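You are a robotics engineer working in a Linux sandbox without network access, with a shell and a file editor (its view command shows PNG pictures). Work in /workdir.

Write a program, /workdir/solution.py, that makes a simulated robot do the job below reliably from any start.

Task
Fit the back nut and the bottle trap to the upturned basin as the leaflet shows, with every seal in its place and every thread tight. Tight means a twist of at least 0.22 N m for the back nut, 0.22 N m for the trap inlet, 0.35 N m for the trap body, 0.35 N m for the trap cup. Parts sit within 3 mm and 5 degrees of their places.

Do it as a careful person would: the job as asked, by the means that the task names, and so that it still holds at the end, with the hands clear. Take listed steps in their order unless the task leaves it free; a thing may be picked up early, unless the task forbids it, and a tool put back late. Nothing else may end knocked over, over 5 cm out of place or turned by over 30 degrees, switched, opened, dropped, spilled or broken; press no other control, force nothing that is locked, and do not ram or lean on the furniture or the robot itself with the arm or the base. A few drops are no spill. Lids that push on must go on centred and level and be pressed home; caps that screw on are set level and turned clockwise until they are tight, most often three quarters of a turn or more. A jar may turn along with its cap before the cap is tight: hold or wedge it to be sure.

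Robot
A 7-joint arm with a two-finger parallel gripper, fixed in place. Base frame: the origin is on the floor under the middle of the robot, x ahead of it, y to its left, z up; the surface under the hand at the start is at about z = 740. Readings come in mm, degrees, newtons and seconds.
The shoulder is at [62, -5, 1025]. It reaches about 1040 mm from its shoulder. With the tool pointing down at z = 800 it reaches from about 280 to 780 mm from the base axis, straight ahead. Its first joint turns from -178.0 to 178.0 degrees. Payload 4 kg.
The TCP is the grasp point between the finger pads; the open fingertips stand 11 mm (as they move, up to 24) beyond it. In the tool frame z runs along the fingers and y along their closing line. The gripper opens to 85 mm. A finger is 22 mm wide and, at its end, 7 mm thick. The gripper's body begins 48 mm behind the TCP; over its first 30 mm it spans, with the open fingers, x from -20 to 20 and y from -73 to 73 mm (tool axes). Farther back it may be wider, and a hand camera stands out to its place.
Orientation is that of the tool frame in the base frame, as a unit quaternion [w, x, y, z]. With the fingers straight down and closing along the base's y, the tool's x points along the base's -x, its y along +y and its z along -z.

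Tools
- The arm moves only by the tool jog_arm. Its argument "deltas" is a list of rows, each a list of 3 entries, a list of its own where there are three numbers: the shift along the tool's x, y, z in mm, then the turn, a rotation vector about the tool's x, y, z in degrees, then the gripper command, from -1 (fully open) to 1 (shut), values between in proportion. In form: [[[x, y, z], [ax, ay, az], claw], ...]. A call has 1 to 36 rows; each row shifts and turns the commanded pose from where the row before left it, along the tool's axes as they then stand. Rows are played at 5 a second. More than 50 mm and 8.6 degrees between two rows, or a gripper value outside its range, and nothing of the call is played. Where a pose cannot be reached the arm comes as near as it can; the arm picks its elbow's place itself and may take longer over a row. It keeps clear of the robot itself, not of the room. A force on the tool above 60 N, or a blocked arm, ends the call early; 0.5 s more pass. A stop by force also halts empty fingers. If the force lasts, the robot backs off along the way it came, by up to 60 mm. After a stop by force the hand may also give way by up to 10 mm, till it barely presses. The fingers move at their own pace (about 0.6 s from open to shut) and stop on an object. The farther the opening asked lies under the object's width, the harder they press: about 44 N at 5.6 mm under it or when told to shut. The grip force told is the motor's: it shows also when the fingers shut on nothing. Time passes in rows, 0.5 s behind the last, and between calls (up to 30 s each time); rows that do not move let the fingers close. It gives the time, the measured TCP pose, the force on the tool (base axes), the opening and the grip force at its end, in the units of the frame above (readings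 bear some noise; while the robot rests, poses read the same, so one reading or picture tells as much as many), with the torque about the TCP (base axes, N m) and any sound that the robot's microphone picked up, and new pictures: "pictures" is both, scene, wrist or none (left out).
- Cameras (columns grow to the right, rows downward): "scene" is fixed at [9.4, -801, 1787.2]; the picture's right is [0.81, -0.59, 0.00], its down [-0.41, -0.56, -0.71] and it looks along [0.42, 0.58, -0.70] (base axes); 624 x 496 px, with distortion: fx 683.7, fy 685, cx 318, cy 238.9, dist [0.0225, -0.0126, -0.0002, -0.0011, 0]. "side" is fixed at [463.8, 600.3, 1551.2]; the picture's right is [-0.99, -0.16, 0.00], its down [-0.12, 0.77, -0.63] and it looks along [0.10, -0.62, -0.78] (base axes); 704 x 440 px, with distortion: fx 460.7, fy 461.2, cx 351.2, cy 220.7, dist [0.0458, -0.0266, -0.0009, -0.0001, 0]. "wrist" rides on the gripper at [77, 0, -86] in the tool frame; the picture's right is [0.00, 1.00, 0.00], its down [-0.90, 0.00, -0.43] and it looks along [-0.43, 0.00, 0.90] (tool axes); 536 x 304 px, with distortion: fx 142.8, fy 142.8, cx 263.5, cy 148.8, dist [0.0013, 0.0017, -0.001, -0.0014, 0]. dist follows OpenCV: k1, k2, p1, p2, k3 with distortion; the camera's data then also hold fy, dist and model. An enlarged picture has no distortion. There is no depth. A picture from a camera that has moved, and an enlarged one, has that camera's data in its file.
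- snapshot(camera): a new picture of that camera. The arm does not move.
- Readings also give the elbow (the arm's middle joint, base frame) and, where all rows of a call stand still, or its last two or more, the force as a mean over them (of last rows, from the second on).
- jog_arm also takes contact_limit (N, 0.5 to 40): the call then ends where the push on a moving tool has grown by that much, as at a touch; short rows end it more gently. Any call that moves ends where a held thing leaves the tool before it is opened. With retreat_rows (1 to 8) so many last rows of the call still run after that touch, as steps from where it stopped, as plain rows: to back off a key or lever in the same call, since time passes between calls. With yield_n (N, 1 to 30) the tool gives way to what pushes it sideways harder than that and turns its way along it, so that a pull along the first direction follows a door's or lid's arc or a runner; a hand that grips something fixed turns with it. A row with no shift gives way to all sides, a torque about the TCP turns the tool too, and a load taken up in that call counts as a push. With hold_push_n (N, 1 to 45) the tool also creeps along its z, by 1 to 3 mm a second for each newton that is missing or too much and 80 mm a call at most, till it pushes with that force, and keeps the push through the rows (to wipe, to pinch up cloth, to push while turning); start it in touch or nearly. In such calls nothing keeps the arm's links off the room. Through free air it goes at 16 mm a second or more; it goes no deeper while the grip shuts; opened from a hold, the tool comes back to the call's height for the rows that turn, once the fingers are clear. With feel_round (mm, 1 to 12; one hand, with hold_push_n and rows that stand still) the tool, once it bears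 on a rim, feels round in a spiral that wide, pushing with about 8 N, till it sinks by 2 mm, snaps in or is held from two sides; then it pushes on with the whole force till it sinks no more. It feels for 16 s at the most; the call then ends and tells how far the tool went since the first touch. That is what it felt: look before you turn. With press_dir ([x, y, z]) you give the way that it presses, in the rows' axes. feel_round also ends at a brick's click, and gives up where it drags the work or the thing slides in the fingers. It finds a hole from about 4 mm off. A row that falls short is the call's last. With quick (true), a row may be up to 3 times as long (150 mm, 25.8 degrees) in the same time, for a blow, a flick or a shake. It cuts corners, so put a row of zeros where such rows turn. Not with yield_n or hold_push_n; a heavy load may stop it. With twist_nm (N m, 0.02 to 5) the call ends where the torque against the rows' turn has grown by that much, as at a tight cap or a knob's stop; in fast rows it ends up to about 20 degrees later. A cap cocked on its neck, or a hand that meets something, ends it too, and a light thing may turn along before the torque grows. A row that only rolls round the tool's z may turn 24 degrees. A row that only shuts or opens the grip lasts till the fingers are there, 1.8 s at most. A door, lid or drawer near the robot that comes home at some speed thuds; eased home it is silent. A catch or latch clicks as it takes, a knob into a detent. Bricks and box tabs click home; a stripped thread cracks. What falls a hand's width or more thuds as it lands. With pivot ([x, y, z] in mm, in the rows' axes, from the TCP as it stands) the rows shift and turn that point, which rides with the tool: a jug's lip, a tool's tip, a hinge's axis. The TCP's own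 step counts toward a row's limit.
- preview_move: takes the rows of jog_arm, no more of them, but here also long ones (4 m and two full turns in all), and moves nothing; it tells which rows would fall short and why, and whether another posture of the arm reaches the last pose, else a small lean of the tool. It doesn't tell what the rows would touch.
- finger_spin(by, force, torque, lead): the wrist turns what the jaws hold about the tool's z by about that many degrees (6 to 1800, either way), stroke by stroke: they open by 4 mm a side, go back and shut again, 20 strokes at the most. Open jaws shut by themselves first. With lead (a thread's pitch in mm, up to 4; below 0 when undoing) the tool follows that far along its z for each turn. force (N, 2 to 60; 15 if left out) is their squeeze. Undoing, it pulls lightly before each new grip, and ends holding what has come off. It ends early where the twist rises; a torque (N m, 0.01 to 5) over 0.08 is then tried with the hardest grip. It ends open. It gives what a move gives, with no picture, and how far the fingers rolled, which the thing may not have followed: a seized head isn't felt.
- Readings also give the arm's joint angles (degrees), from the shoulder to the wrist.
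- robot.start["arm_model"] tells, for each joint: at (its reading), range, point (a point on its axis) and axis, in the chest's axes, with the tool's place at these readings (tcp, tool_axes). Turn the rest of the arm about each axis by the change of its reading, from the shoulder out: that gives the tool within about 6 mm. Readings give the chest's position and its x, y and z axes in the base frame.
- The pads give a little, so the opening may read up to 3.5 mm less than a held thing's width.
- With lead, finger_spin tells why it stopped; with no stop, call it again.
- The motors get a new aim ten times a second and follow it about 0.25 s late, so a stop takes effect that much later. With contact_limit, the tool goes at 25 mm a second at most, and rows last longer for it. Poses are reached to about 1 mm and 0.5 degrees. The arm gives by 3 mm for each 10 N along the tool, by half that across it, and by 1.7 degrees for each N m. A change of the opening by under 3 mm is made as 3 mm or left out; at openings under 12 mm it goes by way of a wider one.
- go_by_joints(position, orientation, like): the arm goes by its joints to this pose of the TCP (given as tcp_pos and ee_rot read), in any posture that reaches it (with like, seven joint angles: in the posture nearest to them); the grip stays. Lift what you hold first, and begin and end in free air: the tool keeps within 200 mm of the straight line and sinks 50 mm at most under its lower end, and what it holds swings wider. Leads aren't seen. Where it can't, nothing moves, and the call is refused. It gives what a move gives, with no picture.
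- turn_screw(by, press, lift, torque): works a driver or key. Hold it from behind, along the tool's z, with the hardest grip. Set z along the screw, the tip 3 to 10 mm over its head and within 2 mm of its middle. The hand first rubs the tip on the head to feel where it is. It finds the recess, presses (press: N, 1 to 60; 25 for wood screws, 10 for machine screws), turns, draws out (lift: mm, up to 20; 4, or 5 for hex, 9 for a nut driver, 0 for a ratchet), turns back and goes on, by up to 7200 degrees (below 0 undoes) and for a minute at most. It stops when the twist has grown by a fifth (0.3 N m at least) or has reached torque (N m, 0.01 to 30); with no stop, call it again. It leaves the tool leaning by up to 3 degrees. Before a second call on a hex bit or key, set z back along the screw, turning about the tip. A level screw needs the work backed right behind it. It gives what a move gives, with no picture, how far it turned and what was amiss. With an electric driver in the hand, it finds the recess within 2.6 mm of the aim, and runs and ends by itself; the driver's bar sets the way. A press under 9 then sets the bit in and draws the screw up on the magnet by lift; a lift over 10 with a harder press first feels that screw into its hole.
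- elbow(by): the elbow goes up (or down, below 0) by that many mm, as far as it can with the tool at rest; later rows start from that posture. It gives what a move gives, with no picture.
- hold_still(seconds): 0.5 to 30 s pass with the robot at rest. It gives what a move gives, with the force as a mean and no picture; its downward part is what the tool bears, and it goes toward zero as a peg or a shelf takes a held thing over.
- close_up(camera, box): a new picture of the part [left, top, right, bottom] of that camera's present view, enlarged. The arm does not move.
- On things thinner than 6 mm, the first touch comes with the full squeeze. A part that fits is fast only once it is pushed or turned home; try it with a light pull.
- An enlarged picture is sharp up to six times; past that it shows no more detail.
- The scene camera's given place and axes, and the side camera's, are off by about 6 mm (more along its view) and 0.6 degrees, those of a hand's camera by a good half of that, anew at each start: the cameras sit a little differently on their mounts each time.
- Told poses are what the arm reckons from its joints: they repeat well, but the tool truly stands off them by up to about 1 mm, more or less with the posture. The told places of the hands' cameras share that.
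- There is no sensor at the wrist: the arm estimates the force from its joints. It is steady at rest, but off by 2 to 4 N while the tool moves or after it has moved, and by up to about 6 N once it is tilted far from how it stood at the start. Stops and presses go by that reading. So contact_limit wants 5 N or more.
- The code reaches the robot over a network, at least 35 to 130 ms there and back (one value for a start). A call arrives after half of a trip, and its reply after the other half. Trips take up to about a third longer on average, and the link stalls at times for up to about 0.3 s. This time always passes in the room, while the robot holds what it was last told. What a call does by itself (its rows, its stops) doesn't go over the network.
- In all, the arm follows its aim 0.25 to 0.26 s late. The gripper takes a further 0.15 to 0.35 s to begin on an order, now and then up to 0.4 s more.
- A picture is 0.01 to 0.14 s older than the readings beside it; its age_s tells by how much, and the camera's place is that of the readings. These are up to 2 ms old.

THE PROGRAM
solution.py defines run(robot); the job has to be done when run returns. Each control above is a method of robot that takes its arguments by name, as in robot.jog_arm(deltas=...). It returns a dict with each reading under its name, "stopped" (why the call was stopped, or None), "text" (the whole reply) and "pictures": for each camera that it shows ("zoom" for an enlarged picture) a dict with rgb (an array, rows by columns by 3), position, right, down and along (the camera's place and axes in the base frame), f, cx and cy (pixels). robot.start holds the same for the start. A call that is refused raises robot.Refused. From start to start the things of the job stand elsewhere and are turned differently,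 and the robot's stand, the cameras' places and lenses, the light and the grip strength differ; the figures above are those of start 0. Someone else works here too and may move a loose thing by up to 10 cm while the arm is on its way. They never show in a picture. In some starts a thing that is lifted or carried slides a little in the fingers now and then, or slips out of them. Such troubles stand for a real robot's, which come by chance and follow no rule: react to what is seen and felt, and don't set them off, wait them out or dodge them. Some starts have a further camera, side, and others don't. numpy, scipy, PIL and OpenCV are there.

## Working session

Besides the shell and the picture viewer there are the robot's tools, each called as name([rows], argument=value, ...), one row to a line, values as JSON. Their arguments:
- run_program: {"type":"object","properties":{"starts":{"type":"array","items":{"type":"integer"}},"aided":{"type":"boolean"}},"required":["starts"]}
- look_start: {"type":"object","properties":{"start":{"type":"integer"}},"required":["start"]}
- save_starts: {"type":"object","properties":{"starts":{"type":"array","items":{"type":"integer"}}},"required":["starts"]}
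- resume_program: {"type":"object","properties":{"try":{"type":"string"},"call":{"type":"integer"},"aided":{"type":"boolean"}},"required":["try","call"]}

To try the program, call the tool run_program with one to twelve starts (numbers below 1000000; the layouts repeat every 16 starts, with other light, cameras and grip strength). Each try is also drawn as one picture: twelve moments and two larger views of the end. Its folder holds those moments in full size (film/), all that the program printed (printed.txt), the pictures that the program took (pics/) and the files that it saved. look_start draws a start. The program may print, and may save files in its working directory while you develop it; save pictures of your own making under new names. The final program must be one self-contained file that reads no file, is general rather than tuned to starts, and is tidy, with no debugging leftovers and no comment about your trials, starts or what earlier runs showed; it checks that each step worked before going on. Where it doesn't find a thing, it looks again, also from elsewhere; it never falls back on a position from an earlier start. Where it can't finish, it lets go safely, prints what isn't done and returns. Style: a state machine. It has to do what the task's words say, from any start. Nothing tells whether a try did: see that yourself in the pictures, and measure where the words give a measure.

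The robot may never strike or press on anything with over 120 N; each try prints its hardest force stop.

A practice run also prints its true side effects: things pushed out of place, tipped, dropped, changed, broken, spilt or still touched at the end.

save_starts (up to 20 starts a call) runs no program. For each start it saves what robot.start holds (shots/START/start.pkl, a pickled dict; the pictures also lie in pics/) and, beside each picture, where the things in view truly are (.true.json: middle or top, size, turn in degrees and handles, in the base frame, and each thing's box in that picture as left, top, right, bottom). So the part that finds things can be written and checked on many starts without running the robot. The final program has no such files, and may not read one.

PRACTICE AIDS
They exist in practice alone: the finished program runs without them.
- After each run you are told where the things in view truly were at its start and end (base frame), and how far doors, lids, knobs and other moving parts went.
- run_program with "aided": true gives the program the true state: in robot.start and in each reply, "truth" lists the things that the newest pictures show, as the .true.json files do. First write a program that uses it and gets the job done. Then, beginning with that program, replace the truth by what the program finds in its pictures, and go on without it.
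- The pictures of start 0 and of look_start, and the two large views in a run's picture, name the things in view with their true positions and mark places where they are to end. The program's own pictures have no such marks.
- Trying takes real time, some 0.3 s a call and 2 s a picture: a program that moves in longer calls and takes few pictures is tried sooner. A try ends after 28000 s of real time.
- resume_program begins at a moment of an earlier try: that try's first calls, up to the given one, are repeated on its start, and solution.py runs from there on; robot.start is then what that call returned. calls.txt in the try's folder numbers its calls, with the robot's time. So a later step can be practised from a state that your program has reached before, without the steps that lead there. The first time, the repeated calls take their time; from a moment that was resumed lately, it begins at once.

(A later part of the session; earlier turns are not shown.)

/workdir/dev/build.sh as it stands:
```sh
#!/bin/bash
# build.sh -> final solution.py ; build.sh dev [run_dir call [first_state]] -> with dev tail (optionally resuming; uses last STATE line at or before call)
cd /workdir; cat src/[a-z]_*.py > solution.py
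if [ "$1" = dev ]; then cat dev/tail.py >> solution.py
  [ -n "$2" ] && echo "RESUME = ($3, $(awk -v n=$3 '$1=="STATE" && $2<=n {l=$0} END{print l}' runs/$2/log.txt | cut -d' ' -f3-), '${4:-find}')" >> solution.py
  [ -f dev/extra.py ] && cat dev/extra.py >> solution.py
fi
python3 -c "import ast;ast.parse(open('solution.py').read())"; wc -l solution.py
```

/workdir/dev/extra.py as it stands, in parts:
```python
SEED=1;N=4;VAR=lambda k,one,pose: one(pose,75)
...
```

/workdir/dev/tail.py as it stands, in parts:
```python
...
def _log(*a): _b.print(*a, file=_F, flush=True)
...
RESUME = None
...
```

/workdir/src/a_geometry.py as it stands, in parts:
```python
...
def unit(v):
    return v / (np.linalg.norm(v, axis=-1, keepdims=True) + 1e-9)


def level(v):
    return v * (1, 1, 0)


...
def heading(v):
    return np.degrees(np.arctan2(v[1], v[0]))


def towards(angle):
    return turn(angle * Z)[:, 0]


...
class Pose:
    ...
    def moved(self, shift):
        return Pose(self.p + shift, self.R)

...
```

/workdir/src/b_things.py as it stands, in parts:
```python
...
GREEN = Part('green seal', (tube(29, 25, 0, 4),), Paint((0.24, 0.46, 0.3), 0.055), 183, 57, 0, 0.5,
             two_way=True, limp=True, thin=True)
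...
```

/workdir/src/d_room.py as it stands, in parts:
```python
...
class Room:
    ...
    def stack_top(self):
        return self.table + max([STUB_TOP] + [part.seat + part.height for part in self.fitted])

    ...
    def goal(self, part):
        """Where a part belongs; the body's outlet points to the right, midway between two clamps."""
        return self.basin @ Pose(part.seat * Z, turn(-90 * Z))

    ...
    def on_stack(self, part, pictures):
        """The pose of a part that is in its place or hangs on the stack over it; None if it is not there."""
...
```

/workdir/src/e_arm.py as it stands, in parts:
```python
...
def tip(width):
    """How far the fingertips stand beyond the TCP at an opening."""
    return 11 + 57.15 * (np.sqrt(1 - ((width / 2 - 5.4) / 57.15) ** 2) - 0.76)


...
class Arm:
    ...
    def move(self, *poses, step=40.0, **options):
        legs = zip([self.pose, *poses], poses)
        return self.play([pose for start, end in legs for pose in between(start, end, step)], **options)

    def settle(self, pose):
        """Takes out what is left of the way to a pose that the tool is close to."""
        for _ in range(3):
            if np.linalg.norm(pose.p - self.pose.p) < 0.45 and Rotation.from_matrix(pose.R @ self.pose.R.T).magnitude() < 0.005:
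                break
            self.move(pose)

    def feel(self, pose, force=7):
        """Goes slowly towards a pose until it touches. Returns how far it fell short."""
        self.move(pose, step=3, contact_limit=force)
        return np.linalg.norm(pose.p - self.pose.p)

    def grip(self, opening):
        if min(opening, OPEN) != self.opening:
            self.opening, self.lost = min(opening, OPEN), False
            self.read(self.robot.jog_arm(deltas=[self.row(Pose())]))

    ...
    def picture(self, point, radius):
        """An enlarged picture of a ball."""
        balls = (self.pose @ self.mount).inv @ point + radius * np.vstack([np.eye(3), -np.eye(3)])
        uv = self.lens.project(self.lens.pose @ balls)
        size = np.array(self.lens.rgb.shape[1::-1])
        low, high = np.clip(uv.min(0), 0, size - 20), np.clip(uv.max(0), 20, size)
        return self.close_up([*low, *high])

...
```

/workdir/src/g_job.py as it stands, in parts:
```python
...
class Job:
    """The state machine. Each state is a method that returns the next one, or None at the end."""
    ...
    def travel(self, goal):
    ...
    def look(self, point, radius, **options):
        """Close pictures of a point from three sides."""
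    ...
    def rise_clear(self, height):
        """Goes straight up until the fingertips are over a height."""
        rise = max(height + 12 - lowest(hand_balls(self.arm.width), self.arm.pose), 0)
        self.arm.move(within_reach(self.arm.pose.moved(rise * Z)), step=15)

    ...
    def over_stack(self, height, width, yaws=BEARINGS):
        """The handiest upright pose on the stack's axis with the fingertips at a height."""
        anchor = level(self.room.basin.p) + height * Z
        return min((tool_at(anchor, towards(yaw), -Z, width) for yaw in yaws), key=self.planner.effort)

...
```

```bash
cd /workdir; cat src/e_arm.py; cat dev/tail.py; cat dev/extra_green.py
```

```text
# ---------------------------------------------------------------- the arm

SHOULDER = np.array([60.0, 0.0, 1025.0])
UPPER_ARM, FOREARM, HAND = 420.8, 314.4, 309.5
JOINT_LIMITS = np.array([175, 126, 175, 145, 175, 117, 175])
STRETCH = 727.0
OPEN = 85.0


class Trouble(Exception):
    """A step did not go as it was meant to."""


def tip(width):
    """How far the fingertips stand beyond the TCP at an opening."""
    return 11 + 57.15 * (np.sqrt(1 - ((width / 2 - 5.4) / 57.15) ** 2) - 0.76)


def hand_balls(width):
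    """The hand at an opening as balls (x, y, z, radius) in the tool frame, all but the fingers with a margin."""
    finger = [(x, 3.5, 0, 0) for x in (-11, 0, 11)]
    finger += [(x, 3.5, -z, 3.5) for x in (-7.5, 0, 7.5) for z in np.arange(3.5, 39, 7)]
    finger += [(x, y, z, radius) for side, y, z, radius in ((6, 8, -42, 10), (9, 20, -54, 14)) for x in (-side, side)]
    fingers = [np.multiply(np.add(finger, (0, width / 2, tip(width), 0)), (1, side, 1, 1)) for side in (-1, 1)]
    body = [(0, y, -70, 26) for y in range(-54, 55, 18)] + [(0, 0, -z, 53) for z in range(115, 330, 30)]
    housings = [(-42, 0, -95, 31), (50, 0, -95, 35), (76, 0, -95, 35)] + [(54, y, -146, 36) for y in (-26, 0, 26)]
    return np.vstack([*fingers, body, housings])


def finger_blocks(width):
    return tuple(Block((-11, y, tip(width) - 45), (11, y + 7, tip(width))) for y in (width / 2, -width / 2 - 7))


def hand(yaw, lean=(0, 0, 0)):
    """The tool pointing down with its camera towards yaw, then leant by a level rotation vector."""
    return turn(lean) @ turn(yaw * Z) @ np.diag([1, -1, -1])


def yaw_and_lean(R):
    lean = swing(-Z, R[:, 2])
    return heading(turn(-lean) @ R[:, 0]), lean


def posture(pose):
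    """Joint angles with the elbow up, and the places of the elbow and the wrist."""
    def about(a, b, axis):
        return np.degrees(np.arctan2(np.linalg.det([a, b, axis]), a @ b))

    wrist = pose.p - HAND * pose.axis
    span = min(np.linalg.norm(wrist - SHOULDER), UPPER_ARM + FOREARM - 0.1)
    bearing = heading(wrist - SHOULDER)
    pitch = angle_between(Z, wrist - SHOULDER) - np.degrees(
        np.arccos(np.clip((UPPER_ARM ** 2 + span ** 2 - FOREARM ** 2) / (2 * UPPER_ARM * span), -1, 1)))
    elbow = SHOULDER + UPPER_ARM * (np.cos(np.radians(pitch)) * Z + np.sin(np.radians(pitch)) * towards(bearing))
    forearm = unit(wrist - elbow)
    hinge = unit(np.cross(forearm, pose.axis))
    return np.array([bearing, pitch, 0, angle_between(elbow - SHOULDER, forearm), about(towards(bearing + 90), hinge, -forearm),
                     angle_between(forearm, pose.axis), about(-hinge, pose.R[:, 1], -pose.axis)]), elbow, wrist


def stretch(pose):
    return np.linalg.norm(pose.p - HAND * pose.axis - SHOULDER)


def strain(pose, margin=12):
    """How awkward a pose is for the arm; infinite within margin degrees of a joint's end or of a straight wrist."""
    if stretch(pose) > STRETCH + (6 if margin < 6 else 0):
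        return np.inf
    joints = posture(pose)[0]
    if (np.abs(joints) > JOINT_LIMITS - margin).any() or joints[5] < 10 + margin or abs(joints[4]) > 125 - margin:
        return np.inf
    return (((180 - pose.tilt) / 35) ** 2 + (joints[4] / 90) ** 4 + (joints[6] / 130) ** 4
            + (max(stretch(pose) - 690, 0) / 50) ** 2)


def within_reach(pose):
    """The pose, drawn level towards the shoulder if it is too far out."""
    offset = pose.p - HAND * pose.axis - SHOULDER
    excess = np.linalg.norm(level(offset)) - np.sqrt((STRETCH - 2) ** 2 - offset[2] ** 2)
    return pose.moved(-max(excess, 0) * unit(level(offset)))


def between(start, end, step=40.0):
    """Poses on the way from start to end; the wrist rolls the way round that its joint allows."""
    (yaw, lean), (last_yaw, last_lean) = yaw_and_lean(start.R), yaw_and_lean(end.R)
    roll = wrap(last_yaw - yaw)
    if abs(roll) > 8:
        roll += 360 * round((posture(end)[0][6] - posture(start)[0][6] - roll) / 360)
    count = 1 + int(max(np.linalg.norm(end.p - start.p) / step, np.hypot(roll, np.linalg.norm(last_lean - lean)) / 7.5))
    return [Pose(start.p + share * (end.p - start.p), hand(yaw + share * roll, lean + share * (last_lean - lean)))
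            for share in np.arange(1, count + 1) / count]


class Arm:
    """Moves the tool, works the gripper and takes pictures with the hand camera."""

    def __init__(self, robot):
        self.robot = robot
        self.opening = OPEN
        self.correction = Pose()
        self.lost = False
        self.read(robot.start)
        self.lens = Picture(robot.start['pictures']['wrist'])
        self.mount = self.pose.inv @ self.lens.pose

    def read(self, reply):
        self.pose = Pose(reply['tcp_pos'], Rotation.from_quat(np.roll(reply['ee_rot'], -1)).as_matrix())
        self.width, self.joints, self.elbow = reply['grip_width'], np.array(reply['joint angles']), reply['elbow']
        self.lost = self.lost or 'left the tool' in (reply['stopped'] or '')
        return reply

    def holding(self, width):
        return not self.lost and abs(self.width - width) < 4.5

    def row(self, step):
        return [step.p.tolist(), Rotation.from_matrix(step.R).as_rotvec(degrees=True).tolist(), float(1 - 2 * self.opening / OPEN)]

    def play(self, poses, **options):
        """Goes through closely spaced poses. Returns False if a limit on force or twist ended the move early."""
        rows = [self.row(a.inv @ b) for a, b in zip([self.pose, *poses], poses)]
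        for first in range(0, len(rows), 36):
            stopped = self.read(self.robot.jog_arm(deltas=rows[first:first + 36], **options))['stopped']
            if stopped and 'asked' in stopped:
                return False
            if stopped:
                raise Trouble(stopped)
        return True

    def move(self, *poses, step=40.0, **options):
        legs = zip([self.pose, *poses], poses)
        return self.play([pose for start, end in legs for pose in between(start, end, step)], **options)

    def settle(self, pose):
        """Takes out what is left of the way to a pose that the tool is close to."""
        for _ in range(3):
            if np.linalg.norm(pose.p - self.pose.p) < 0.45 and Rotation.from_matrix(pose.R @ self.pose.R.T).magnitude() < 0.005:
                break
            self.move(pose)

    def feel(self, pose, force=7):
        """Goes slowly towards a pose until it touches. Returns how far it fell short."""
        self.move(pose, step=3, contact_limit=force)
        return np.linalg.norm(pose.p - self.pose.p)

    def grip(self, opening):
        if min(opening, OPEN) != self.opening:
            self.opening, self.lost = min(opening, OPEN), False
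            self.read(self.robot.jog_arm(deltas=[self.row(Pose())]))

    def feel_round(self):
        """Presses down lightly and feels in a spiral for the hole."""
        down = (-self.pose.R[2]).tolist()
        self.read(self.robot.jog_arm(deltas=[self.row(Pose())] * 5, hold_push_n=8, feel_round=5, press_dir=down))

    def raise_elbow(self):
        """The elbow drifts sideways in long moves; this brings it back up, where the planning takes it to be."""
        if np.linalg.norm(self.elbow - posture(self.pose)[1]) > 120:
            self.read(self.robot.elbow(by=250))

    def contorted(self):
        return np.abs(self.joints - posture(self.pose)[0]).max() > 70

    def unwind(self, pose):
        """Goes by the joints to a pose in free air, with the elbow up."""
        self.read(self.robot.go_by_joints(position=pose.p.tolist(), like=posture(pose)[0].tolist(),
                                          orientation=np.roll(Rotation.from_matrix(pose.R).as_quat(), 1).tolist()))

    def spin(self, torque):
        """Screws on what is between the jaws. Returns the degrees turned and whether the torque was reached."""
        reply = self.read(self.robot.finger_spin(by=1440, force=20, torque=torque, lead=2.3))
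        self.opening = min(self.width, OPEN)
        return abs(reply.get('fingers rolled', 0)), 'rose to the torque' in reply['text']

    def heave(self):
        """Turns clockwise with the hardest grip until the pads slip, which evens out an early stop of spin."""
        self.grip(0)
        self.play([self.pose.turned(-angle * Z, self.pose.p) for angle in range(4, 41, 4)], twist_nm=1.4)

    def picture(self, point, radius):
        """An enlarged picture of a ball."""
        balls = (self.pose @ self.mount).inv @ point + radius * np.vstack([np.eye(3), -np.eye(3)])
        uv = self.lens.project(self.lens.pose @ balls)
        size = np.array(self.lens.rgb.shape[1::-1])
        low, high = np.clip(uv.min(0), 0, size - 20), np.clip(uv.max(0), 20, size)
        return self.close_up([*low, *high])

    def wide_picture(self):
        """The middle of the half of the view in which the fingers do not show."""
        height, width = self.lens.rgb.shape[:2]
        return self.close_up([width / 4, 0, 3 * width / 4, height / 2 + 1])

    def close_up(self, box):
        shot = self.robot.close_up(camera='wrist', box=[int(edge) for edge in box])['pictures']['zoom']
        return Picture(shot, self.correction)


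# ================= DEV ONLY =================
import pickle as _pk, time as _t, builtins as _b
np.set_printoptions(precision=1, suppress=True, linewidth=200)
_N = {BLACK:'thick black washer'}
class _Spy:
    def __init__(s, r): s.r = r; s.n = 0; s.truth = {}; s.clock = 0; s.note(r.start); s.start = r.start; s.Refused = r.Refused
    def note(s, x):
        for t in x.get('truth') or []: s.truth[t['name']] = t
        s.clock = x.get('clock', s.clock); s.gf = x.get('grip_force', 0); return x
    def __getattr__(s, k):
        def f(**kw):
            x = getattr(s.r, k)(**kw); s.n += 1
            ex = [l for l in x['text'].split('\n') if l.startswith(('heard', 'out of reach', 'fingers rolled', 'felt', 'feel')) or (l.startswith('stopped') and 'as much as was asked' not in l)]
            if ex or 'feel_round' in kw: _log('     !', k, 'FEELROUND' if 'feel_round' in kw else '', [l[:110] for l in ex])
            return s.note(x)
        return f
_F = open('log.txt', 'w'); _S = []; _K = [0]
def _log(*a): _b.print(*a, file=_F, flush=True)
def print(*a): _log('  >>', *a); str(a[0]).startswith(('Not done', 'The trap')) and _b.print(a[0])
def _short(p): return p.name.replace('trap ', '').replace('back ', '').replace('dip ', '').split()[0] if p else '-'
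def _err(part, pose):
    t = _S[0].truth.get(_N.get(part, part.name))
    if t is None or pose is None: return ''
    pts = pose @ part.skin; m = pose @ part.middle + (11.3 * pose.R[:, 0] if part is BODY else 0)
    return 'err%s tilt%.0f/%d' % (m - t['centre'], pose.tilt, t['tilt']) + (' yaw%.0f/%d' % (heading(pose.R[:, 0]), t['yaw']) if part is BODY else '')
def _save(tag, pics, part=None, pose=None, screens=(), **extra):
    _K[0] += 1; name = 'z%03d_%s' % (_K[0], tag); ims = []
    for p in pics:
        im = p.rgb[:, :, ::-1].copy()
        if pose is not None:
            for u, v in p.project(outline(part.solids, pose, p.pose.p, 2, screens)[0]):
                if 1 <= u < im.shape[1] - 1 and 1 <= v < im.shape[0] - 1: im[int(v + .5), int(u + .5)] = (0, 255, 255)
        ims.append(im)
    if ims: cv2.imwrite(name + '.jpg', np.hstack(ims), [1, 93])
    enc = lambda q: None if q is None else (q.p, q.R)
    R = _S[1].room
    _pk.dump(dict(pics=[dict(rgb=p.rgb, position=p.pose.p, right=p.pose.R[:, 0], down=p.pose.R[:, 1], along=p.pose.R[:, 2], f=p.f, cx=p.centre[0], cy=p.centre[1]) for p in pics],
        part=part and part.name, pose=enc(pose), truth=dict(_S[0].truth), tool=enc(_S[1].arm.pose), width=_S[1].arm.width,
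        room=dict(table=R.table, white=R.white, basin=enc(R.basin), leaflet=enc(R.leaflet), board=enc(R.board), loose={p.name: enc(q) for p, q in R.loose.items()}, fitted={p.name: enc(q) for p, q in R.fitted.items()}),
        **{k: enc(v) if isinstance(v, Pose) else v for k, v in extra.items()}), open(name + '.pkl', 'wb'))
    return name[:4]
def _wrap(cls, name, after):
    f = getattr(cls, name)
    def g(self, *a, **k):
        before = dict(self.loose) if cls is Room else None
        r = f(self, *a, **k); after(self, r, before, *a, **k); return r
    setattr(cls, name, g)
def _fs(tool, w): return [(finger_blocks(w), tool)]
def _sh(R, part, pose, pics, screens=None): return -1 if pose is None else even_support(part.solids, pose, pics, R.stack([part]))[0] if screens is None else support(part.solids, pose, pics, 2, screens)
_wrap(Room, 'recognise', lambda R, r, b, parts, pics, place: _log('   ', _save('rec_' + _short(r or parts[0]), pics, r, R.loose.get(r), place=place, parts=[p.name for p in parts]), 'recognise', _short(r), place if r is None else R.loose[r].p, r and '%.2f' % _sh(R, r, R.loose[r], pics), r and _err(r, R.loose[r])))
_wrap(Room, 'confirm', lambda R, r, b, part, pic, tool, w: _log('   ', _save('con_' + _short(part), [pic], part, R.loose[part], _fs(tool, w), before=b[part]), 'confirm', r, R.loose[part].p - b[part].p, '%.2f' % _sh(R, part, R.loose[part], [pic], _fs(tool, w)), _err(part, R.loose[part])))
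_wrap(Room, 'in_hand', lambda R, r, b, part, ex, pic, tool, w: _log('   ', _save('hand_' + _short(part), [pic], part, r, _fs(tool, w), expected=ex), 'in_hand', r and (r @ part.middle - ex @ part.middle) @ tool.R, r and swing(ex.axis, r.axis) @ tool.R, '%.2f' % (_sh(R, part, r, [pic.widened(38.8 / w)], _fs(tool, 38.8)) if part.soft else _sh(R, part, r, [pic], _fs(tool, w))), _err(part, r), 'exp', _err(part, ex)))
_wrap(Room, 'on_stack', lambda R, r, b, part, pics: _log('   ', _save('chk_' + _short(part), pics, part, r, R.stack([part])), 'on_stack', r and r.p - R.goal(part).p, '%.2f' % _sh(R, part, r, pics), _err(part, r or R.goal(part))))
_wrap(Room, 'find_board', lambda R, r, b, pics: _log('   ', _save('sur', pics), 'board', R.board and R.board.p))
_wrap(Arm, 'feel', lambda A, r, b, pose, *a: _log('    feel left', pose.p - A.pose.p))
def _gl(P, g, part, to=None): _log('    grasp', g and 'pitch %d open %d lean %.0f' % (180 - g.tool.tilt, g.opening, 180 - (P.room.loose[part] @ g.tool).tilt), to and '-> %s tilt %.0f lean %.0f' % (to.p, to.tilt, 180 - (to @ g.tool).tilt) or '')
_wrap(Planner, 'grasp_to_fit', lambda P, r, b, part: _gl(P, r, part))
_wrap(Planner, 'grasp_to_shift', lambda P, r, b, part: _gl(P, r[0], part, r[1]))
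_cal = calibrate
def calibrate(*a):
    r = _cal(*a); _log('    cal', len(a[0]), r[0], r[1].p, Rotation.from_matrix(r[1].R).as_rotvec(degrees=True), '%.2f' % r[2]); return r
def _state(name):
    f = getattr(Job, name)
    def g(self):
        _log('#%d t%.0f %s %s w%.1f tries%d g%.0f' % (_S[0].n, _S[0].clock, name.upper(), _short(self.part), self.arm.width, self.tries, _S[0].gf))
        dj = self.arm.joints - posture(self.arm.pose)[0]
        if np.abs(dj).max() > 45: _log('    joints', self.arm.joints.round(), 'off', dj.round())
        R = self.room; enc = lambda q: None if q is None else (q.p.tolist(), q.R.tolist())
        if name == 'find': _log('STATE', _S[0].n, repr(dict(table=float(R.table), white=R.white.tolist(), basin=enc(R.basin), leaflet=enc(R.leaflet), board=enc(R.board), corr=enc(self.arm.correction), opening=float(self.arm.opening), loose={p.name: enc(q) for p, q in R.loose.items()}, fitted=len(R.fitted))))
        return f(self)
    g.__name__ = name; setattr(Job, name, g)
for _n in 'begin survey calibrate search find nudge unseat pick set_down carry place tighten check centre press recover let_go finish'.split(): _state(_n)
RESUME = None
def run(robot):
    _S[:] = [_Spy(robot)]
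    if 'wrist' not in robot.start['pictures']: _S[0].start = dict(robot.start, pictures=robot.snapshot(camera='wrist')['pictures'])
    job = Job(_S[0]); _S.append(job); t0 = _t.process_time()
    if RESUME:
        n, d, first = RESUME; _S[0].n += n; R = job.room; dec = lambda q: q and Pose(*q)
        R.table, R.white, R.basin, R.leaflet, R.board = d['table'], np.array(d['white']), dec(d['basin']), dec(d['leaflet']), dec(d['board'])
        R.loose = {p: dec(d['loose'][p.name]) for p in LEAFLET_ORDER if p.name in d['loose']}; R.fitted = {p: R.goal(p) for p in LEAFLET_ORDER[:d['fitted']]}
        job.arm.correction, job.arm.opening, job.calibrated, job.begin = dec(d['corr']), min(job.arm.width, 85) if first != 'find' else d['opening'], True, getattr(job, first)
    try: job.run()
    except Exception:
        import traceback; _log(traceback.format_exc()); _b.print(traceback.format_exc()[-900:])
    _b.print('calls', _S[0].n, 'clock %.0f cpu %.0f' % (_S[0].clock, _t.process_time() - t0))
RESUME[1]['loose'].pop('green seal',None)
def _exp(self):
    A,R=self.arm,self.room; S=_S[0]; P=GREEN; goal=R.goal(P); rng=np.random.default_rng(SEED)
    def T(tag=''):
        A.picture(goal.p+10*Z,60); t=S.truth[P.name]; c=np.array(t['centre'],float)-goal@P.middle
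        _log('   T',tag,c,t['tilt'],'tip %.1f w%.1f'%(A.pose.p[2]-tip(A.width)-goal.p[2],A.width),level(A.pose.p-goal.p)[:2]); return c,t['tilt']
    def see():
        return R.on_stack(P,self.look(goal@P.middle+10*Z,55,distance=200,slant=40))
    def one(pose,opening,force=6,err=0,out=26.0):
        high=-unit(level(pose.axis)); wall=(pose.p-goal.p)@high+27*pose.axis[2]
        r0=np.clip(wall-3.5,17,out)
        A.grip(opening); tool=self.over_stack(goal.p[2]+4,opening,(heading(high),heading(high)+180)).moved((r0-opening/2+err)*high)
        hover=tool.moved(50*Z); self.travel(hover); A.settle(hover); A.move(tool.moved(27*Z),step=10)
        A.feel(tool,force); T('down r0=%.1f'%r0)
        end=tool.moved((out-r0)*high); A.move(end.moved((A.pose.p[2]-end.p[2]-1.5)*Z),step=2); T('drawn')
        A.feel(end,force); T('pushed'); self.rise_clear(R.stack_top()+4)
    def recock(off):
        b=rng.uniform(0,360); A.grip(70); tool=self.over_stack(goal.p[2]+.7,53,(b,b+180)); self.travel(tool.moved(50*Z)); A.settle(tool.moved(50*Z)); A.move(tool,step=10); A.settle(tool)
        A.grip(53); T('grip')
        try: A.move(tool.moved(24*Z),step=3)
        except Trouble as e: _log(e)
        T('lifted'); A.move(A.pose.moved(off*towards(rng.uniform(0,360)))); A.grip(70); self.rise_clear(R.stack_top()+4); return T('recocked')
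    for k in range(N):
        c,t=T('state')
        if t<5 and c[2]<2:
            c,t=recock(rng.uniform(1,4))
            if t<5 and c[2]<2: continue
        pose=see()
        try: VAR(k,one,pose)
        except Trouble as e: _log(e); self.rise_clear(R.stack_top()+4)
    T('end')
Job.check=_exp
```

```bash
cd /workdir; cat src/f_planner.py
```

```text
# ---------------------------------------------------------------- planning

CRUISE = 85.0
BEARINGS = range(0, 360, 15)


@dataclass(frozen=True)
class Grasp:
    """The tool's pose in a part's frame, and the openings with the part between the fingers and let go."""
    tool: Pose
    width: float
    opening: float
    cost: float = 0
    pinch: bool = False


def tool_at(anchor, closing, approach, width, depth=0.0, offset=0.0):
    """The tool with anchor midway between its pads, depth behind the fingertips and offset along its x."""
    R = np.c_[np.cross(closing, approach), closing, approach]
    return Pose(anchor - R @ (offset, 0, tip(width) - depth), R)


def end_grasps(part, pitches, upturned=False):
    """Grasps over the top of a part, or over its foot, with the pads' lower corner at the grip level."""
    width = 23 if part.soft else part.grip_width
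    over = Pose(part.height * Z, turn(180 * X)) if upturned else Pose()
    for bearing, pitch, room in itertools.product(BEARINGS, pitches, (16, 8)):
        offset = np.clip(-0.6 * pitch, -6, 6)
        anchor = ((0 if upturned else part.grip_level) + (11 - abs(offset)) * np.sin(np.radians(abs(pitch)))) * Z
        tool = tool_at(anchor, towards(bearing), turn(pitch * towards(bearing)) @ -Z, width, offset=offset)
        yield Grasp(over @ tool, width, part.grip_width + room, (pitch / 40) ** 2 + 0.4 * (room < 16))


def side_grasps(part):
    """Grasps round the middle of a tall part from any side; the body is best held across its outlet."""
    if part is BODY:
        middle, span = OUTLET_LEVEL * Z, OUTLET_REACH + part.radius
        holds = [(bearing, middle + (OUTLET_REACH - span / 2) * X, span, 0) for bearing in (0, 180)]
        holds += [(bearing, middle, 2 * part.radius, 1) for bearing in (90, 270)]
    else:
        holds = [(bearing, (12 * Z if part is INLET else part.middle), part.grip_width, 0) for bearing in BEARINGS]
    depths = {BODY: (16, 10), CUP: (16,)}.get(part, (9,))
    for (bearing, anchor, width, cost), pitch, depth in itertools.product(holds, range(-175, 180, 10), depths):
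        tool = tool_at(anchor, towards(bearing), turn(pitch * towards(bearing)) @ -Z, width, depth)
        yield Grasp(tool, width, min(width + 14, OPEN), cost + (16 - depth) / 6)


def face_grasps(part):
    """Grasps by the two ends of a part that lies on its side, or by the faces of a ring that stands on edge."""
    for bearing, side in itertools.product(BEARINGS, (-1, 1)):
        if part is not BODY or 30 < bearing < 330:
            tool = tool_at(part.middle, side * Z, -towards(bearing), part.height)
            yield Grasp(tool, part.height, part.height + 14, 2, pinch=part.flat)


def wall_grasps(part, pose):
    """Pinches of a ring's wall, best where it stands highest."""
    inside = np.sqrt(part.bore ** 2 - 11 ** 2)
    radius, width = (part.radius + inside) / 2 - 0.1, part.radius - inside - 0.5
    for bearing, side, roll, pitch in itertools.product(BEARINGS, (-1, 1), range(-24, 25, 8), (-10, 0, 10)):
        outward = towards(bearing)
        anchor = radius * outward + part.pinch_level * Z
        tool = tool_at(anchor, side * outward, -Z, 16).turned(pitch * outward, anchor).turned(roll * np.cross(Z, outward), anchor)
        yield Grasp(tool, width, width + 10, (roll / 30) ** 2 + (pitch / 8) ** 2 - 20 * (pose.R @ outward)[2], pinch=True)


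def shifting_grasps(part, pose):
    """All the grasps that may serve to move a part from one place on the table to another."""
    grasps = list(face_grasps(part)) if 50 < pose.tilt < 130 else []
    if part.limp:
        return [*grasps, *wall_grasps(part, pose)]
    if part.flat:
        pitches = (-55, -44, -30, -15, 0, 15, 30, 44, 55)
        return [*grasps, *end_grasps(part, pitches), *end_grasps(part, pitches, upturned=True)]
    return [*grasps, *(end_grasps(part, range(-40, 41, 8)) if pose.tilt < 50 else side_grasps(part))]


def carried(balls, poses):
    """The balls at each of the poses."""
    return np.vstack([np.c_[pose @ balls[:, :3], balls[:, 3]] for pose in poses])


def lowest(balls, pose):
    return ((pose @ balls[:, :3])[:, 2] - balls[:, 3]).min()


def approach(part, pose, grasp):
    """The tool's poses from which it goes in to take a part, and at which it takes it."""
    tool = pose @ grasp.tool
    top = (grasp.tool.inv @ part.skin)[:, 2].min()
    return tool.moved((top - tip(grasp.opening) - 22) * tool.axis), tool


def laden_balls(part, grasp):
    points = grasp.tool.inv @ skin(part.solids, 9)
    return np.vstack([hand_balls(grasp.width), np.c_[points, np.zeros(len(points))]])


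def cheapest(options, extra):
    """Of (cost, choice) pairs, the one whose cost plus extra(choice) is least; the choice is None if all are infinite."""
    least, best = np.inf, None
    for cost, choice in sorted(options, key=lambda option: option[0]):
        if cost >= least:
            break
        total = cost + extra(choice)
        if total < least:
            least, best = total, choice
    return least, best


class Planner:
    """Chooses poses and ways for the tool that the arm can reach and that keep clear of what is in the room."""

    def __init__(self, room, arm):
        self.room, self.arm = room, arm
        self.failed = []

    def crowding(self, balls, poses, without=()):
        """A cost for nearness to things at any of the poses; infinite where the hand or the forearm would hit one."""
        _, elbow, wrist = posture(poses[0])
        forearm = np.c_[np.linspace(wrist, elbow, 7), np.full(7, 65)]
        gaps = self.room.gaps(np.vstack([carried(balls, poses), forearm]), without)
        return np.inf if gaps.min() < -1.5 else np.sum(np.clip(1 - gaps[1:] / 12, 0, 2) ** 2)

    def effort(self, pose):
        """The strain at a pose plus a little for the way there."""
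        roll = wrap(yaw_and_lean(pose.R)[0] - yaw_and_lean(self.arm.pose.R)[0])
        return strain(pose) + abs(roll) / 400 + np.linalg.norm(pose.p - self.arm.pose.p) / 800

    def doubt(self, pose):
        """A cost for each grasp like this one that has not worked."""
        return 2.0 * sum(np.linalg.norm(pose.p - other.p) < 25 and angle_between(pose.axis, other.axis) < 25
                         and abs(pose.R[:, 1] @ other.R[:, 1]) > 0.85 for other in self.failed)

    def passable(self, start, end, balls, margin):
        poses = between(start, end, 20)
        rolls = [posture(pose)[0][[4, 6]] for pose in [start, *poses]]
        return (all(strain(pose, 2) < np.inf for pose in poses[1::2]) and np.abs(np.diff(rolls, axis=0)).max() < 60
                and self.room.gaps(carried(balls, poses)).min() > margin)

    def route(self, goal, balls):
        """The lowest way to a goal that goes up, across well over the table, and down."""
        ends = []
        for pose in (self.arm.pose, goal):
            margin = min(self.room.gaps(carried(balls, [pose])).min() - 2, 8)
            least = max(self.room.table + CRUISE - lowest(balls, pose), 0)
            raised = [(lift, within_reach(pose.moved((least + lift) * Z))) for lift in (0, 20, 50, 100, 150, 210)]
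            ends.append([(lift, top) for lift, top in raised if self.passable(pose, top, balls, margin)])
        ways = [(a + b, [up, down, goal]) for (a, up), (b, down) in itertools.product(*ends)]
        return cheapest(ways, lambda way: 0 if self.passable(way[0], way[1], balls, 10) else np.inf)[1]

    def views(self, point, count, distance=225, slant=30, without=()):
        """Tool poses from which the camera has a free sight of a point, from clearly different sides."""
        outward = np.cross(unit(level(point)), Z)
        turns = [hand(yaw, lean * outward) for yaw in range(0, 360, 30) for lean in (0, 15, 30)]
        options = []
        for steep, bearing in itertools.product((-15, 0, 10), range(0, 360, 30)):
            back = turn(bearing * Z) @ turn((slant + steep) * Y) @ Z
            rays = (point + 20 * spokes(20, 20))[:, None] + back * np.arange(35, distance, 10.0)[:, None]
            hidden = np.mean(np.any([gap(*body, rays) < 0 for body in self.room.bodies(without)], axis=(0, 2)))
            for R in turns:
                x, y, z = -back @ R
                if -0.38 * z < x < 0.18 * z and abs(y) < 1.1 * z:
                    pose = Pose(point + distance * back - R @ self.arm.mount.p, R)
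                    options.append((self.effort(pose) + 6 * hidden + abs(steep) / 15, (pose, back)))
        balls, chosen = hand_balls(OPEN), []

        def extra(option):
            pose, back = option
            gaps = self.room.gaps(carried(balls, [pose]))
            apart = min([angle_between(back, other) for _, other in chosen], default=90)
            return np.inf if gaps[0] < 70 or gaps.min() < 15 or apart < 20 else max(42 - apart, 0) / 8

        for _ in range(count):
            chosen += filter(None, [cheapest(options, extra)[1]])
        return [pose for pose, _ in chosen]

    def pick_up(self, part, pose, grasps, sequel):
        """The cost of the best of some grasps, and that grasp; sequel(grasp) is the cost of what has to follow."""
        def extra(grasp):
            hover, tool = approach(part, pose, grasp)
            if max(strain(hover), strain(tool.moved(25 * Z))) == np.inf:
                return np.inf
            way = [tool, Pose((tool.p + hover.p) / 2, tool.R), hover]
            cost = self.crowding(hand_balls(grasp.opening), way, [part]) + self.crowding(hand_balls(grasp.width), [tool], [part])
            return cost if cost == np.inf else cost + sequel(grasp)

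        tools = [(grasp, pose @ grasp.tool) for grasp in grasps if (pose.R @ grasp.tool.axis)[2] < -0.42]
        return cheapest([(grasp.cost + self.effort(tool) + self.doubt(tool), grasp) for grasp, tool in tools], extra)

    def put_on(self, part, grasp):
        """The tool's poses with a part just over the stack, and with it as far down as it is brought."""
        goal, top = self.room.goal(part), self.room.stack_top()
        end = Pose(level(goal.p) + (top - part.pinch_level if grasp.pinch else goal.p[2] + part.run_in) * Z, goal.R)
        options = []
        for yaw in (BODY_TURNS,) if part is BODY else BEARINGS:
            tool = end.turned(yaw * Z, end.p) @ grasp.tool
            hover = tool.moved((top + 13 - end.p[2]) * Z)
            options.append((self.effort(tool) + strain(hover), (hover, tool)))
        balls = hand_balls(grasp.opening)
        return cheapest(options, lambda poses: 0 if self.room.gaps(carried(balls, poses[1:])).min() > -6 else np.inf)[1]

    def free_spots(self, part, near):
        """A few places on the table, best those that are near, well within reach and have room round them."""
        places = grid(self.room.basin.p, 520, 20).reshape(-1, 3)
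        room = np.min([gap(*body, places + 20 * Z) for body in self.room.bodies([part])], axis=0)
        lacks = np.maximum([75 - room, np.abs(np.linalg.norm(level(places), axis=1) - 585) - 105,
                            410 - places[:, 0], np.abs(places[:, 1]) - 460], 0)
        costs = np.where(lacks.max(0) < 30, np.linalg.norm(places - near, axis=1) + 20 * lacks.sum(0), np.inf)
        spots = []
        while len(spots) < 5 and costs.min() < np.inf:
            spots.append(places[costs.argmin()])
            costs[np.linalg.norm(places - spots[-1], axis=1) < 75] = np.inf
        return spots

    def put_down(self, part, grasp, spots, attitudes, sequel=lambda pose: 0):
        """The cost of setting a part on the table in the best of some attitudes, and its pose when it is let go."""
        balls, options = hand_balls(grasp.opening), []
        for (rank, spot), R in itertools.product(enumerate(spots), attitudes):
            pose = self.room.resting(part, R, spot)
            fall = max(self.room.table - 1 - lowest(balls, pose @ grasp.tool), 0)
            if (pose @ grasp.tool).tilt > 103 and fall < (35 if part.flat else 3):
                for turned in (pose.moved(fall * Z).turned(yaw * Z, spot) for yaw in BEARINGS):
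                    options.append((strain(turned @ grasp.tool) + 0.25 * rank + fall / 15 + pose.tilt / 30, turned))

        def extra(pose):
            tool = pose @ grasp.tool
            away = tool.moved(-50 * tool.axis)
            cost = self.crowding(balls, [tool, away], [part]) if strain(away) < np.inf else np.inf
            return cost if cost == np.inf else cost + sequel(pose)

        return cheapest(options, extra)

    def grasp_to_fit(self, part):
        """A grasp with which a part can go straight onto the stack, or None."""
        pose = self.room.loose[part]
        if part.limp and not self.room.on_peg(part):
            grasps = wall_grasps(part, pose)
        else:
            grasps = end_grasps(part, {BODY: (0,), BLUE: (-8, 0, 8)}.get(part, range(-24, 25, 8)))
        return self.pick_up(part, pose, grasps, lambda grasp: 0 if self.put_on(part, grasp) else np.inf)[1]

    def grasp_to_shift(self, part):
        """A grasp with which a part can be set down upright, or else so that the next grasp can, and where it goes."""
        pose = self.room.loose[part]
        spots = self.free_spots(part, pose.p)
        raisings, onward = {}, {}

        def tipped(grasp, tilts):
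            hinge = grasp.tool.R[:, int(abs(grasp.tool.R[2, 1]) < 0.1)]
            turns = [turn(tilt * hinge) for tilt in tilts if abs(hinge[2]) < 0.1]
            return [R for R in turns if part is not BODY or R[2, 0] > -0.4]

        def raising(grasp):
            tilts = (40, 55, 65) if part.flat else (15, 28) if part is INLET else ()
            return self.put_down(part, grasp, spots, [np.eye(3), *tipped(grasp, [*tilts, *np.negative(tilts)])])

        def raising_cost(grasp):
            key = (grasp.opening, *np.round([*grasp.tool.R[2], grasp.tool.p[2]], 2))
            return raisings[key] if key in raisings else raisings.setdefault(key, raising(grasp)[0])

        def onward_cost(place):
            key = tuple(np.round([*place.p / 100, *place.R.flat], 1))
            if key not in onward:
                onward[key] = self.pick_up(part, place, shifting_grasps(part, place), raising_cost)[0]
            return onward[key]

        def staging(grasp):
            attitudes = [pose.R] if part.flat or pose.tilt < 135 else tipped(grasp, (-90, 90))
            return self.put_down(part, grasp, spots[:3], attitudes, onward_cost)

        for step, cost in ((raising, raising_cost), (staging, lambda grasp: 0 if staging(grasp)[1] else np.inf)):
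            best = self.pick_up(part, pose, shifting_grasps(part, pose), cost)[1]
            if best:
                return best, step(best)[1]
        return None, None

    def nudge(self, part):
        """Tool poses that push a part with the shut fingers to where it has more room, never so that it rolls."""
        pose = self.room.loose[part]
        points = pose @ part.skin
        middle, heights = level(points.mean(0)), points[:, 2]
        rolls = 60 < pose.tilt < 125 and part is not BODY
        options = []
        for ahead in map(towards, heading(pose.axis) + np.array([0, 180]) if rolls else BEARINGS):
            rooms = [self.room.gaps(np.c_[points + push * ahead, 0 * heights], [part])[1:].min(initial=25) for push in (20, 45)]
            cost = (50 - sum(rooms)) / 8 + abs(np.linalg.norm(middle + 45 * ahead) - 580) / 30
            for height, lean, side in itertools.product(np.arange(heights.min(), heights.max() - 2, 7), (0, 25, 40, 55), (-1, 1)):
                approach = turn(lean * np.cross(unit(middle), Z)) @ -Z
                closing = side * unit(ahead - ahead @ approach * approach)
                behind = ((points[heights > height] - middle) @ ahead).min() - 16
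                for start in (behind, 0) if part.flat else (behind,):
                    tool = tool_at(middle + start * ahead + (height + 1 + lean / 12) * Z, closing, approach, 0)
                    poses = [tool.moved((heights.max() + 15 - height) * Z), tool, tool.moved(55 * ahead)]
                    options.append((cost + sum(map(strain, poses)) / 3 + self.doubt(tool) + (height - heights.min()) / 20, poses))
        balls = hand_balls(0)
        return cheapest(options, lambda poses: self.crowding(balls, poses[:2]) + self.crowding(balls, poses[2:], [part]))[1]

    def scoop(self, part):
        """Tool poses that hook a finger under a thin ring's edge and push the ring up onto its peg."""
        centre, rim = self.room.loose[part].p, part.radius - 2.3
        track = ((6, 30), (6, -3.5), (-1, -3.5), (-3.5, 1), (-7, 4.5), (-12, 5), (0, 30))
        options = []
        for bearing, side, lean in itertools.product(BEARINGS, (-1, 1), (28, 35, 42)):
            outward = towards(bearing)
            approach = turn(lean * np.cross(Z, outward)) @ -Z
            upward = np.cross(np.cross(Z, outward), approach)
            poses = [tool_at(centre + (rim + r) * outward + z * Z + 15 * upward, side * upward, approach, 30) for r, z in track]
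            options.append((self.effort(poses[1]) + strain(poses[0]) + strain(poses[-2]) + abs(lean - 35) / 7, poses))
        balls = hand_balls(30)
        return cheapest(options, lambda poses: self.crowding(balls, [poses[1], poses[0], poses[-2]], [part]))[1]
```

```bash
cd /workdir; grep -n "green" runs/066_start110/log.txt | grep -v STATE | head -40 | cut -c1-200; python3 dev/t38.py green,red 066; cat dev/t38.py
```

```text
16:    z007 recognise green [735.5 158.5 760.1] 0.57 err[-0.5 -0.5  0.1] tilt0/0
173:#490 t1256 FIND green w85.1 tries0 g0
175:    z052 recognise green [735.7 157.7 760.1] 0.57 err[-0.3 -0.3  0.1] tilt0/0
176:#496 t1272 UNSEAT green w85.1 tries0 g0
178:#504 t1285 FIND green w30.0 tries1 g0
180:    z053 recognise green [739.4 150.2 760.1] 0.50 err[ 0.4 -0.8  0.1] tilt0/0
181:#511 t1293 UNSEAT green w85.1 tries1 g0
183:#522 t1309 FIND green w29.7 tries2 g0
185:    z054 recognise green [742.4 162.  759.8] 0.54 err[-0.4 -0.5  0.7] tilt15/15
186:#529 t1318 PICK green w85.1 tries2 g0
190:#538 t1353 CARRY green w6.4 tries2 g39
192:#543 t1359 PLACE green w6.4 tries2 g0
194:#550 t1366 CHECK green w16.0 tries2 g0
196:#557 t1376 PRESS green w85.1 tries3 g0
198:#564 t1397 CHECK green w41.2 tries3 g0
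200:#571 t1406 PRESS green w85.1 tries4 g0
202:#575 t1425 CHECK green w49.3 tries4 g0
204:#582 t1434 PRESS green w85.1 tries5 g0
207:  >> green seal: press: stopped in row 3: the held thing left the tool; the commanded pose is now the measured one
208:#589 t1455 RECOVER green w42.3 tries6 g0
209:#589 t1455 LET_GO green w42.3 tries6 g0
210:#591 t1457 CHECK green w48.4 tries6 g0
212:#598 t1466 PRESS green w85.1 tries7 g0
215:  >> green seal: press: stopped in row 3: the held thing left the tool; the commanded pose is now the measured one
216:#605 t1488 RECOVER green w42.0 tries8 g0
217:#605 t1488 LET_GO green w42.0 tries8 g0
218:#607 t1490 CHECK green w47.9 tries8 g0
220:#614 t1499 CENTRE green w85.1 tries9 g0
222:#625 t1525 CHECK green w67.5 tries9 g0
224:#632 t1534 PRESS green w85.1 tries10 g0
226:#639 t1554 CHECK green w49.3 tries10 g0
228:#646 t1563 PRESS green w85.1 tries11 g0
230:#653 t1584 CHECK green w41.7 tries11 g0
232:#660 t1595 CENTRE green w85.1 tries12 g0
234:#671 t1619 CHECK green w68.0 tries12 g0
236:#678 t1629 PRESS green w85.1 tries13 g0
238:#685 t1650 CHECK green w42.3 tries13 g0
240:#692 t1659 PRESS green w85.1 tries14 g0
242:#699 t1679 CHECK green w49.3 tries14 g0
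244:#706 t1688 CENTRE green w85.1 tries15 g0
green 066_108  (o0.7 h7 t17) Pw#589[0] OK
green 066_109  (o0.2 h7 t19) Pw#496[-7] OK
green 066_110  (o1.9 h9 t20) Pn#557[-12] (o5.7 h9 t30) Pw#571[-0] (o5.4 h9 t30) Pn#582[-11] (o7.1 h10 t33) Pn#598[-11] (o6.9 h9 t32) Cn#614 (o6.8 h10 t31) Pw#632[0] (o6.6 h10 t30) Pn#646[-10] (o5.4 h10 t29) Cw#660 (o5.5 h9 t31) Pn#678[-10] (o4.
green 066_111  (o0.4 h7 t17) Pw#568[0] OK
green 066_112  (o0.3 h6 t18) Pn#539[-11] (o0.6 h6 t17) Pw#553[-11] (o0.7 h6 t18) Pn#566[-12] OK
green 066_113  (o0.5 h7 t16) Pw#533[-11] (o0.5 h7 t15) Pn#547[-12] (o0.5 h7 t16) Pw#561[-11] (o0.3 h7 t14) Pn#575[-11] OK
green 066_114  (o0.3 h7 t16) Pw#637[-11] (o0.2 h7 t14) Pn#651[-10] OK
green 066_115  (o2.9 h9 t22) Pw#497[-0] (o0.2 h6 t16) Pn#508[-10] OK
red 066_108  (o0.3 h20 t16) Pw#388[-0] OK
red 066_109  OK
red 066_110  OK
red 066_111  (o0.3 h20 t17) Pw#353[-0] OK
red 066_112  OK
red 066_113  OK
red 066_114  (o0.4 h20 t19) Pw#450[0] OK
red 066_115  (o0.7 h19 t14) Pw#339[0] OK
import glob,re,sys,numpy as np
for part in sys.argv[1].split(','):
  for pat in sys.argv[2:]:
    for f in sorted(glob.glob('/workdir/runs/%s*/log.txt'%pat)):
        o='';cur=None;last=''
        for l in open(f):
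            m=re.match(r'#(\d+) t\d+ (\w+) (\S+) w\S+ tries(\d+)',l)
            if m:
                cur=m[3]; last=m[2]
                if cur==part and m[2] in('PRESS','CENTRE','SEAT'): o+=' %s%s#%s'%(m[2][0],'n' if int(m[4])%2 else 'w',m[1])
            elif cur==part and 'on_stack [' in l:
                v=np.array(re.search(r'\[(.*?)\]',l)[1].split(),float); t=re.search(r'tilt(\d+)',l)[1]
                o+=' OK' if v[2]<2.8 and int(t)<6 else ' (o%.1f h%.0f t%s)'%(np.hypot(*v[:2]),v[2],t)
            elif cur==part and last=='PRESS' and 'feel left' in l: o+='[%.0f]'%float(re.search(r'\[(.*?)\]',l)[1].split()[2])
        if o: print(part,f.split('/')[-2].replace('_start','_'),o[:230])
```

```bash
cd /workdir; cat > dev/extra_green2.py <<'E'
RESUME[1]['loose'].pop('green seal',None)
def _exp(self):
    A,R=self.arm,self.room; S=_S[0]; P=GREEN; goal=R.goal(P); rng=np.random.default_rng(SEED)
    def T(tag=''):
        A.picture(goal.p+10*Z,60); t=S.truth[P.name]; c=np.array(t['centre'],float)-goal@P.middle
        _log('   T',tag,c,t['tilt'],'tip %.1f w%.1f'%(A.pose.p[2]-tip(A.width)-goal.p[2],A.width),level(A.pose.p-goal.p)[:2]); return c,t['tilt']
    def see():
        return R.on_stack(P,self.look(goal@P.middle+10*Z,55,distance=200,slant=40))
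    def one(pose,opening,r0=23.5,out=26.0,force=7):
        high=-unit(level(pose.axis))
        A.grip(opening); tool=self.over_stack(goal.p[2]+4,opening,(heading(high),heading(high)+180)).moved((r0-opening/2)*high)
        hover=tool.moved(50*Z); self.travel(hover); A.settle(hover)
        A.feel(tool,force); _log('    down tip %.1f'%(A.pose.p[2]-tip(A.width)-goal.p[2]))
        end=tool.moved((out-r0)*high); A.move(end.moved((A.pose.p[2]-end.p[2]-1.5)*Z),step=2)
        A.feel(end,20); self.rise_clear(R.stack_top()+4)
    def recock(off):
        b=rng.uniform(0,360); A.grip(70); tool=self.over_stack(goal.p[2]+.7,53,(b,b+180)); self.travel(tool.moved(50*Z)); A.settle(tool.moved(50*Z)); A.move(tool,step=10); A.settle(tool)
        A.grip(53)
        try: A.move(tool.moved(28*Z),step=3)
        except Trouble as e: _log(e)
        A.move(A.pose.moved(off*towards(rng.uniform(0,360)))); A.grip(70); self.rise_clear(R.stack_top()+4); return T('recocked')
    for k in range(N):
        c,t=T('state')
        if t<5 and c[2]<2:
            c,t=recock(rng.uniform(1,5))
            if t<5 and c[2]<2: continue
        pose=see()
        try: VAR(k,one,pose)
        except Trouble as e: _log(e); self.rise_clear(R.stack_top()+4)
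    T('end')
Job.check=_exp
E
(echo "SEED=1;N=12;VAR=lambda k,one,pose: one(pose,58)"; cat dev/extra_green2.py) > dev/extra.py; dev/build.sh dev 066_start110 550 check
```

```text
1847 solution.py
```

resume_program(try="066_start110", call=550, aided=true)

```text
start 110: the program ran to its end; ended at 1686 s after 206 calls; force stops 0; side effects: none; picture: runs/068_start110/film.png
truly, at the start (base frame, mm): thick black washer middle [557.0, 134.0, 764.0], turned -82.0 degrees; white washer middle [633.0, 245.0, 762.0], turned -82.0 degrees; blue seal middle [350.0, 174.0, 745.0], turned -127.0 degrees; red seal middle [544.0, 233.0, 762.0], turned -82.0 degrees; dip tube middle [362.0, -179.0, 770.0], turned 69.0 degrees; green seal middle [736.0, 159.0, 762.0], turned -82.0 degrees; back nut middle [744.0, 332.0, 747.0], turned -22.0 degrees; trap inlet middle [470.0, -407.0, 763.0], turned 1.0 degrees; trap body middle [670.0, -461.0, 767.0], turned 174.0 degrees; trap cup middle [679.0, -341.0, 764.0], turned -164.0 degrees; seal board middle [640.0, 196.0, 751.0], turned -82.0 degrees
truly, at the end (base frame, mm): thick black washer middle [618.0, -100.0, 814.0], turned -82.0 degrees; white washer middle [618.0, -99.0, 820.0], turned -83.0 degrees; blue seal middle [618.0, -100.0, 853.0], turned -114.0 degrees; red seal middle [617.0, -99.0, 865.0], turned -79.0 degrees; dip tube middle [618.0, -100.0, 927.0], turned 64.0 degrees; green seal middle [618.0, -100.0, 925.0], turned -100.0 degrees; back nut middle [618.0, -100.0, 829.0], turned -68.0 degrees; trap inlet middle [618.0, -100.0, 866.0], turned -5.0 degrees; trap body middle [619.0, -111.0, 903.0], turned -86.0 degrees; trap cup middle [679.0, -341.0, 764.0], turned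 -164.0 degrees; leaflet middle [883.0, -156.0, 873.0], turned -94.0 degrees; seal board middle [642.0, 191.0, 751.0], turned -83.0 degrees
calls 755 clock 1686 cpu 73
```

```bash
cd /workdir; grep -v "STATE\|feel left" runs/068_start110/log.txt | cut -c1-160
```

```text
   T state [-1.2 -1.7  8.9] 20 tip 52.7 w16.0 [-15.1 -25.8]
    z001 on_stack [-0.6 -1.7  9.3] 0.44 err[ 0.4 -0.7  0.3] tilt20/20
    down tip 13.1
   T state [-0.2  1.3  7.9] 16 tip 49.6 w58.5 [-1.2 -3. ]
    z002 on_stack [-0.1 -0.   7.3] 0.43 err[ 0.2 -0.8 -0.7] tilt18/16
    down tip 17.2
   T state [-0.2  0.3  7.9] 17 tip 49.8 w58.5 [0.7 2.8]
    z003 on_stack [0.1 0.3 8. ] 0.43 err[ 0.  -0.6  0.1] tilt17/17
    down tip 9.4
   T state [-0.2  0.3 -0.1] 0 tip 50.4 w58.5 [-1.8 -2.4]
   T recocked [-0.2  0.3 -0.1] 0 tip 50.2 w70.3 [1.3 3.6]
   T state [-0.2  0.3 -0.1] 0 tip 50.2 w70.3 [1.3 3.6]
   T recocked [-1.2  1.3 -0.1] 0 tip 50.4 w70.3 [-4.3  3.5]
   T state [-1.2  1.3 -0.1] 0 tip 50.4 w70.3 [-4.3  3.5]
   T recocked [-0.2  0.3 -0.1] 0 tip 49.7 w70.3 [-5.  -1.5]
   T state [-0.2  0.3 -0.1] 0 tip 49.7 w70.3 [-5.  -1.5]
   T recocked [-3.2 -0.7  8.9] 20 tip 50.2 w70.0 [-1.3 -0.7]
    z004 on_stack [-2.8 -0.9  9.1] 0.47 err[-0.4 -0.4  0.1] tilt21/20
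    down tip 5.4
   T state [-1.2  0.3  6.9] 15 tip 50.3 w58.0 [-2.8 -1.7]
    z005 on_stack [0.1 0.1 7.2] 0.46 err[ 0.7 -0.2  0.3] tilt17/15
    down tip 17.7
   T state [-0.2  0.3  6.9] 13 tip 40.1 w58.0 [-2.4  0.9]
    z006 on_stack [0.4 0.3 7.2] 0.44 err[0.  0.1 0.3] tilt14/13
    down tip 17.2
   T state [-0.2  0.3  7.9] 13 tip 39.3 w58.0 [-2.1  0.6]
    z007 on_stack [0.1 0.2 7.4] 0.47 err[-0.2 -0.1 -0.6] tilt14/13
    down tip 17.1
   T state [ 0.8  0.3 -0.1] 0 tip 48.6 w58.0 [-2.8  1.2]
   T recocked [ 0.8  0.3 -0.1] 0 tip 51.1 w70.0 [-0.7  1.8]
   T state [ 0.8  0.3 -0.1] 0 tip 51.1 w70.0 [-0.7  1.8]
   T recocked [-0.2  0.3 -0.1] 0 tip 50.8 w70.0 [-3.   1.1]
   T end [-0.2  0.3 -0.1] 0 tip 50.8 w70.0 [-3.   1.1]
```

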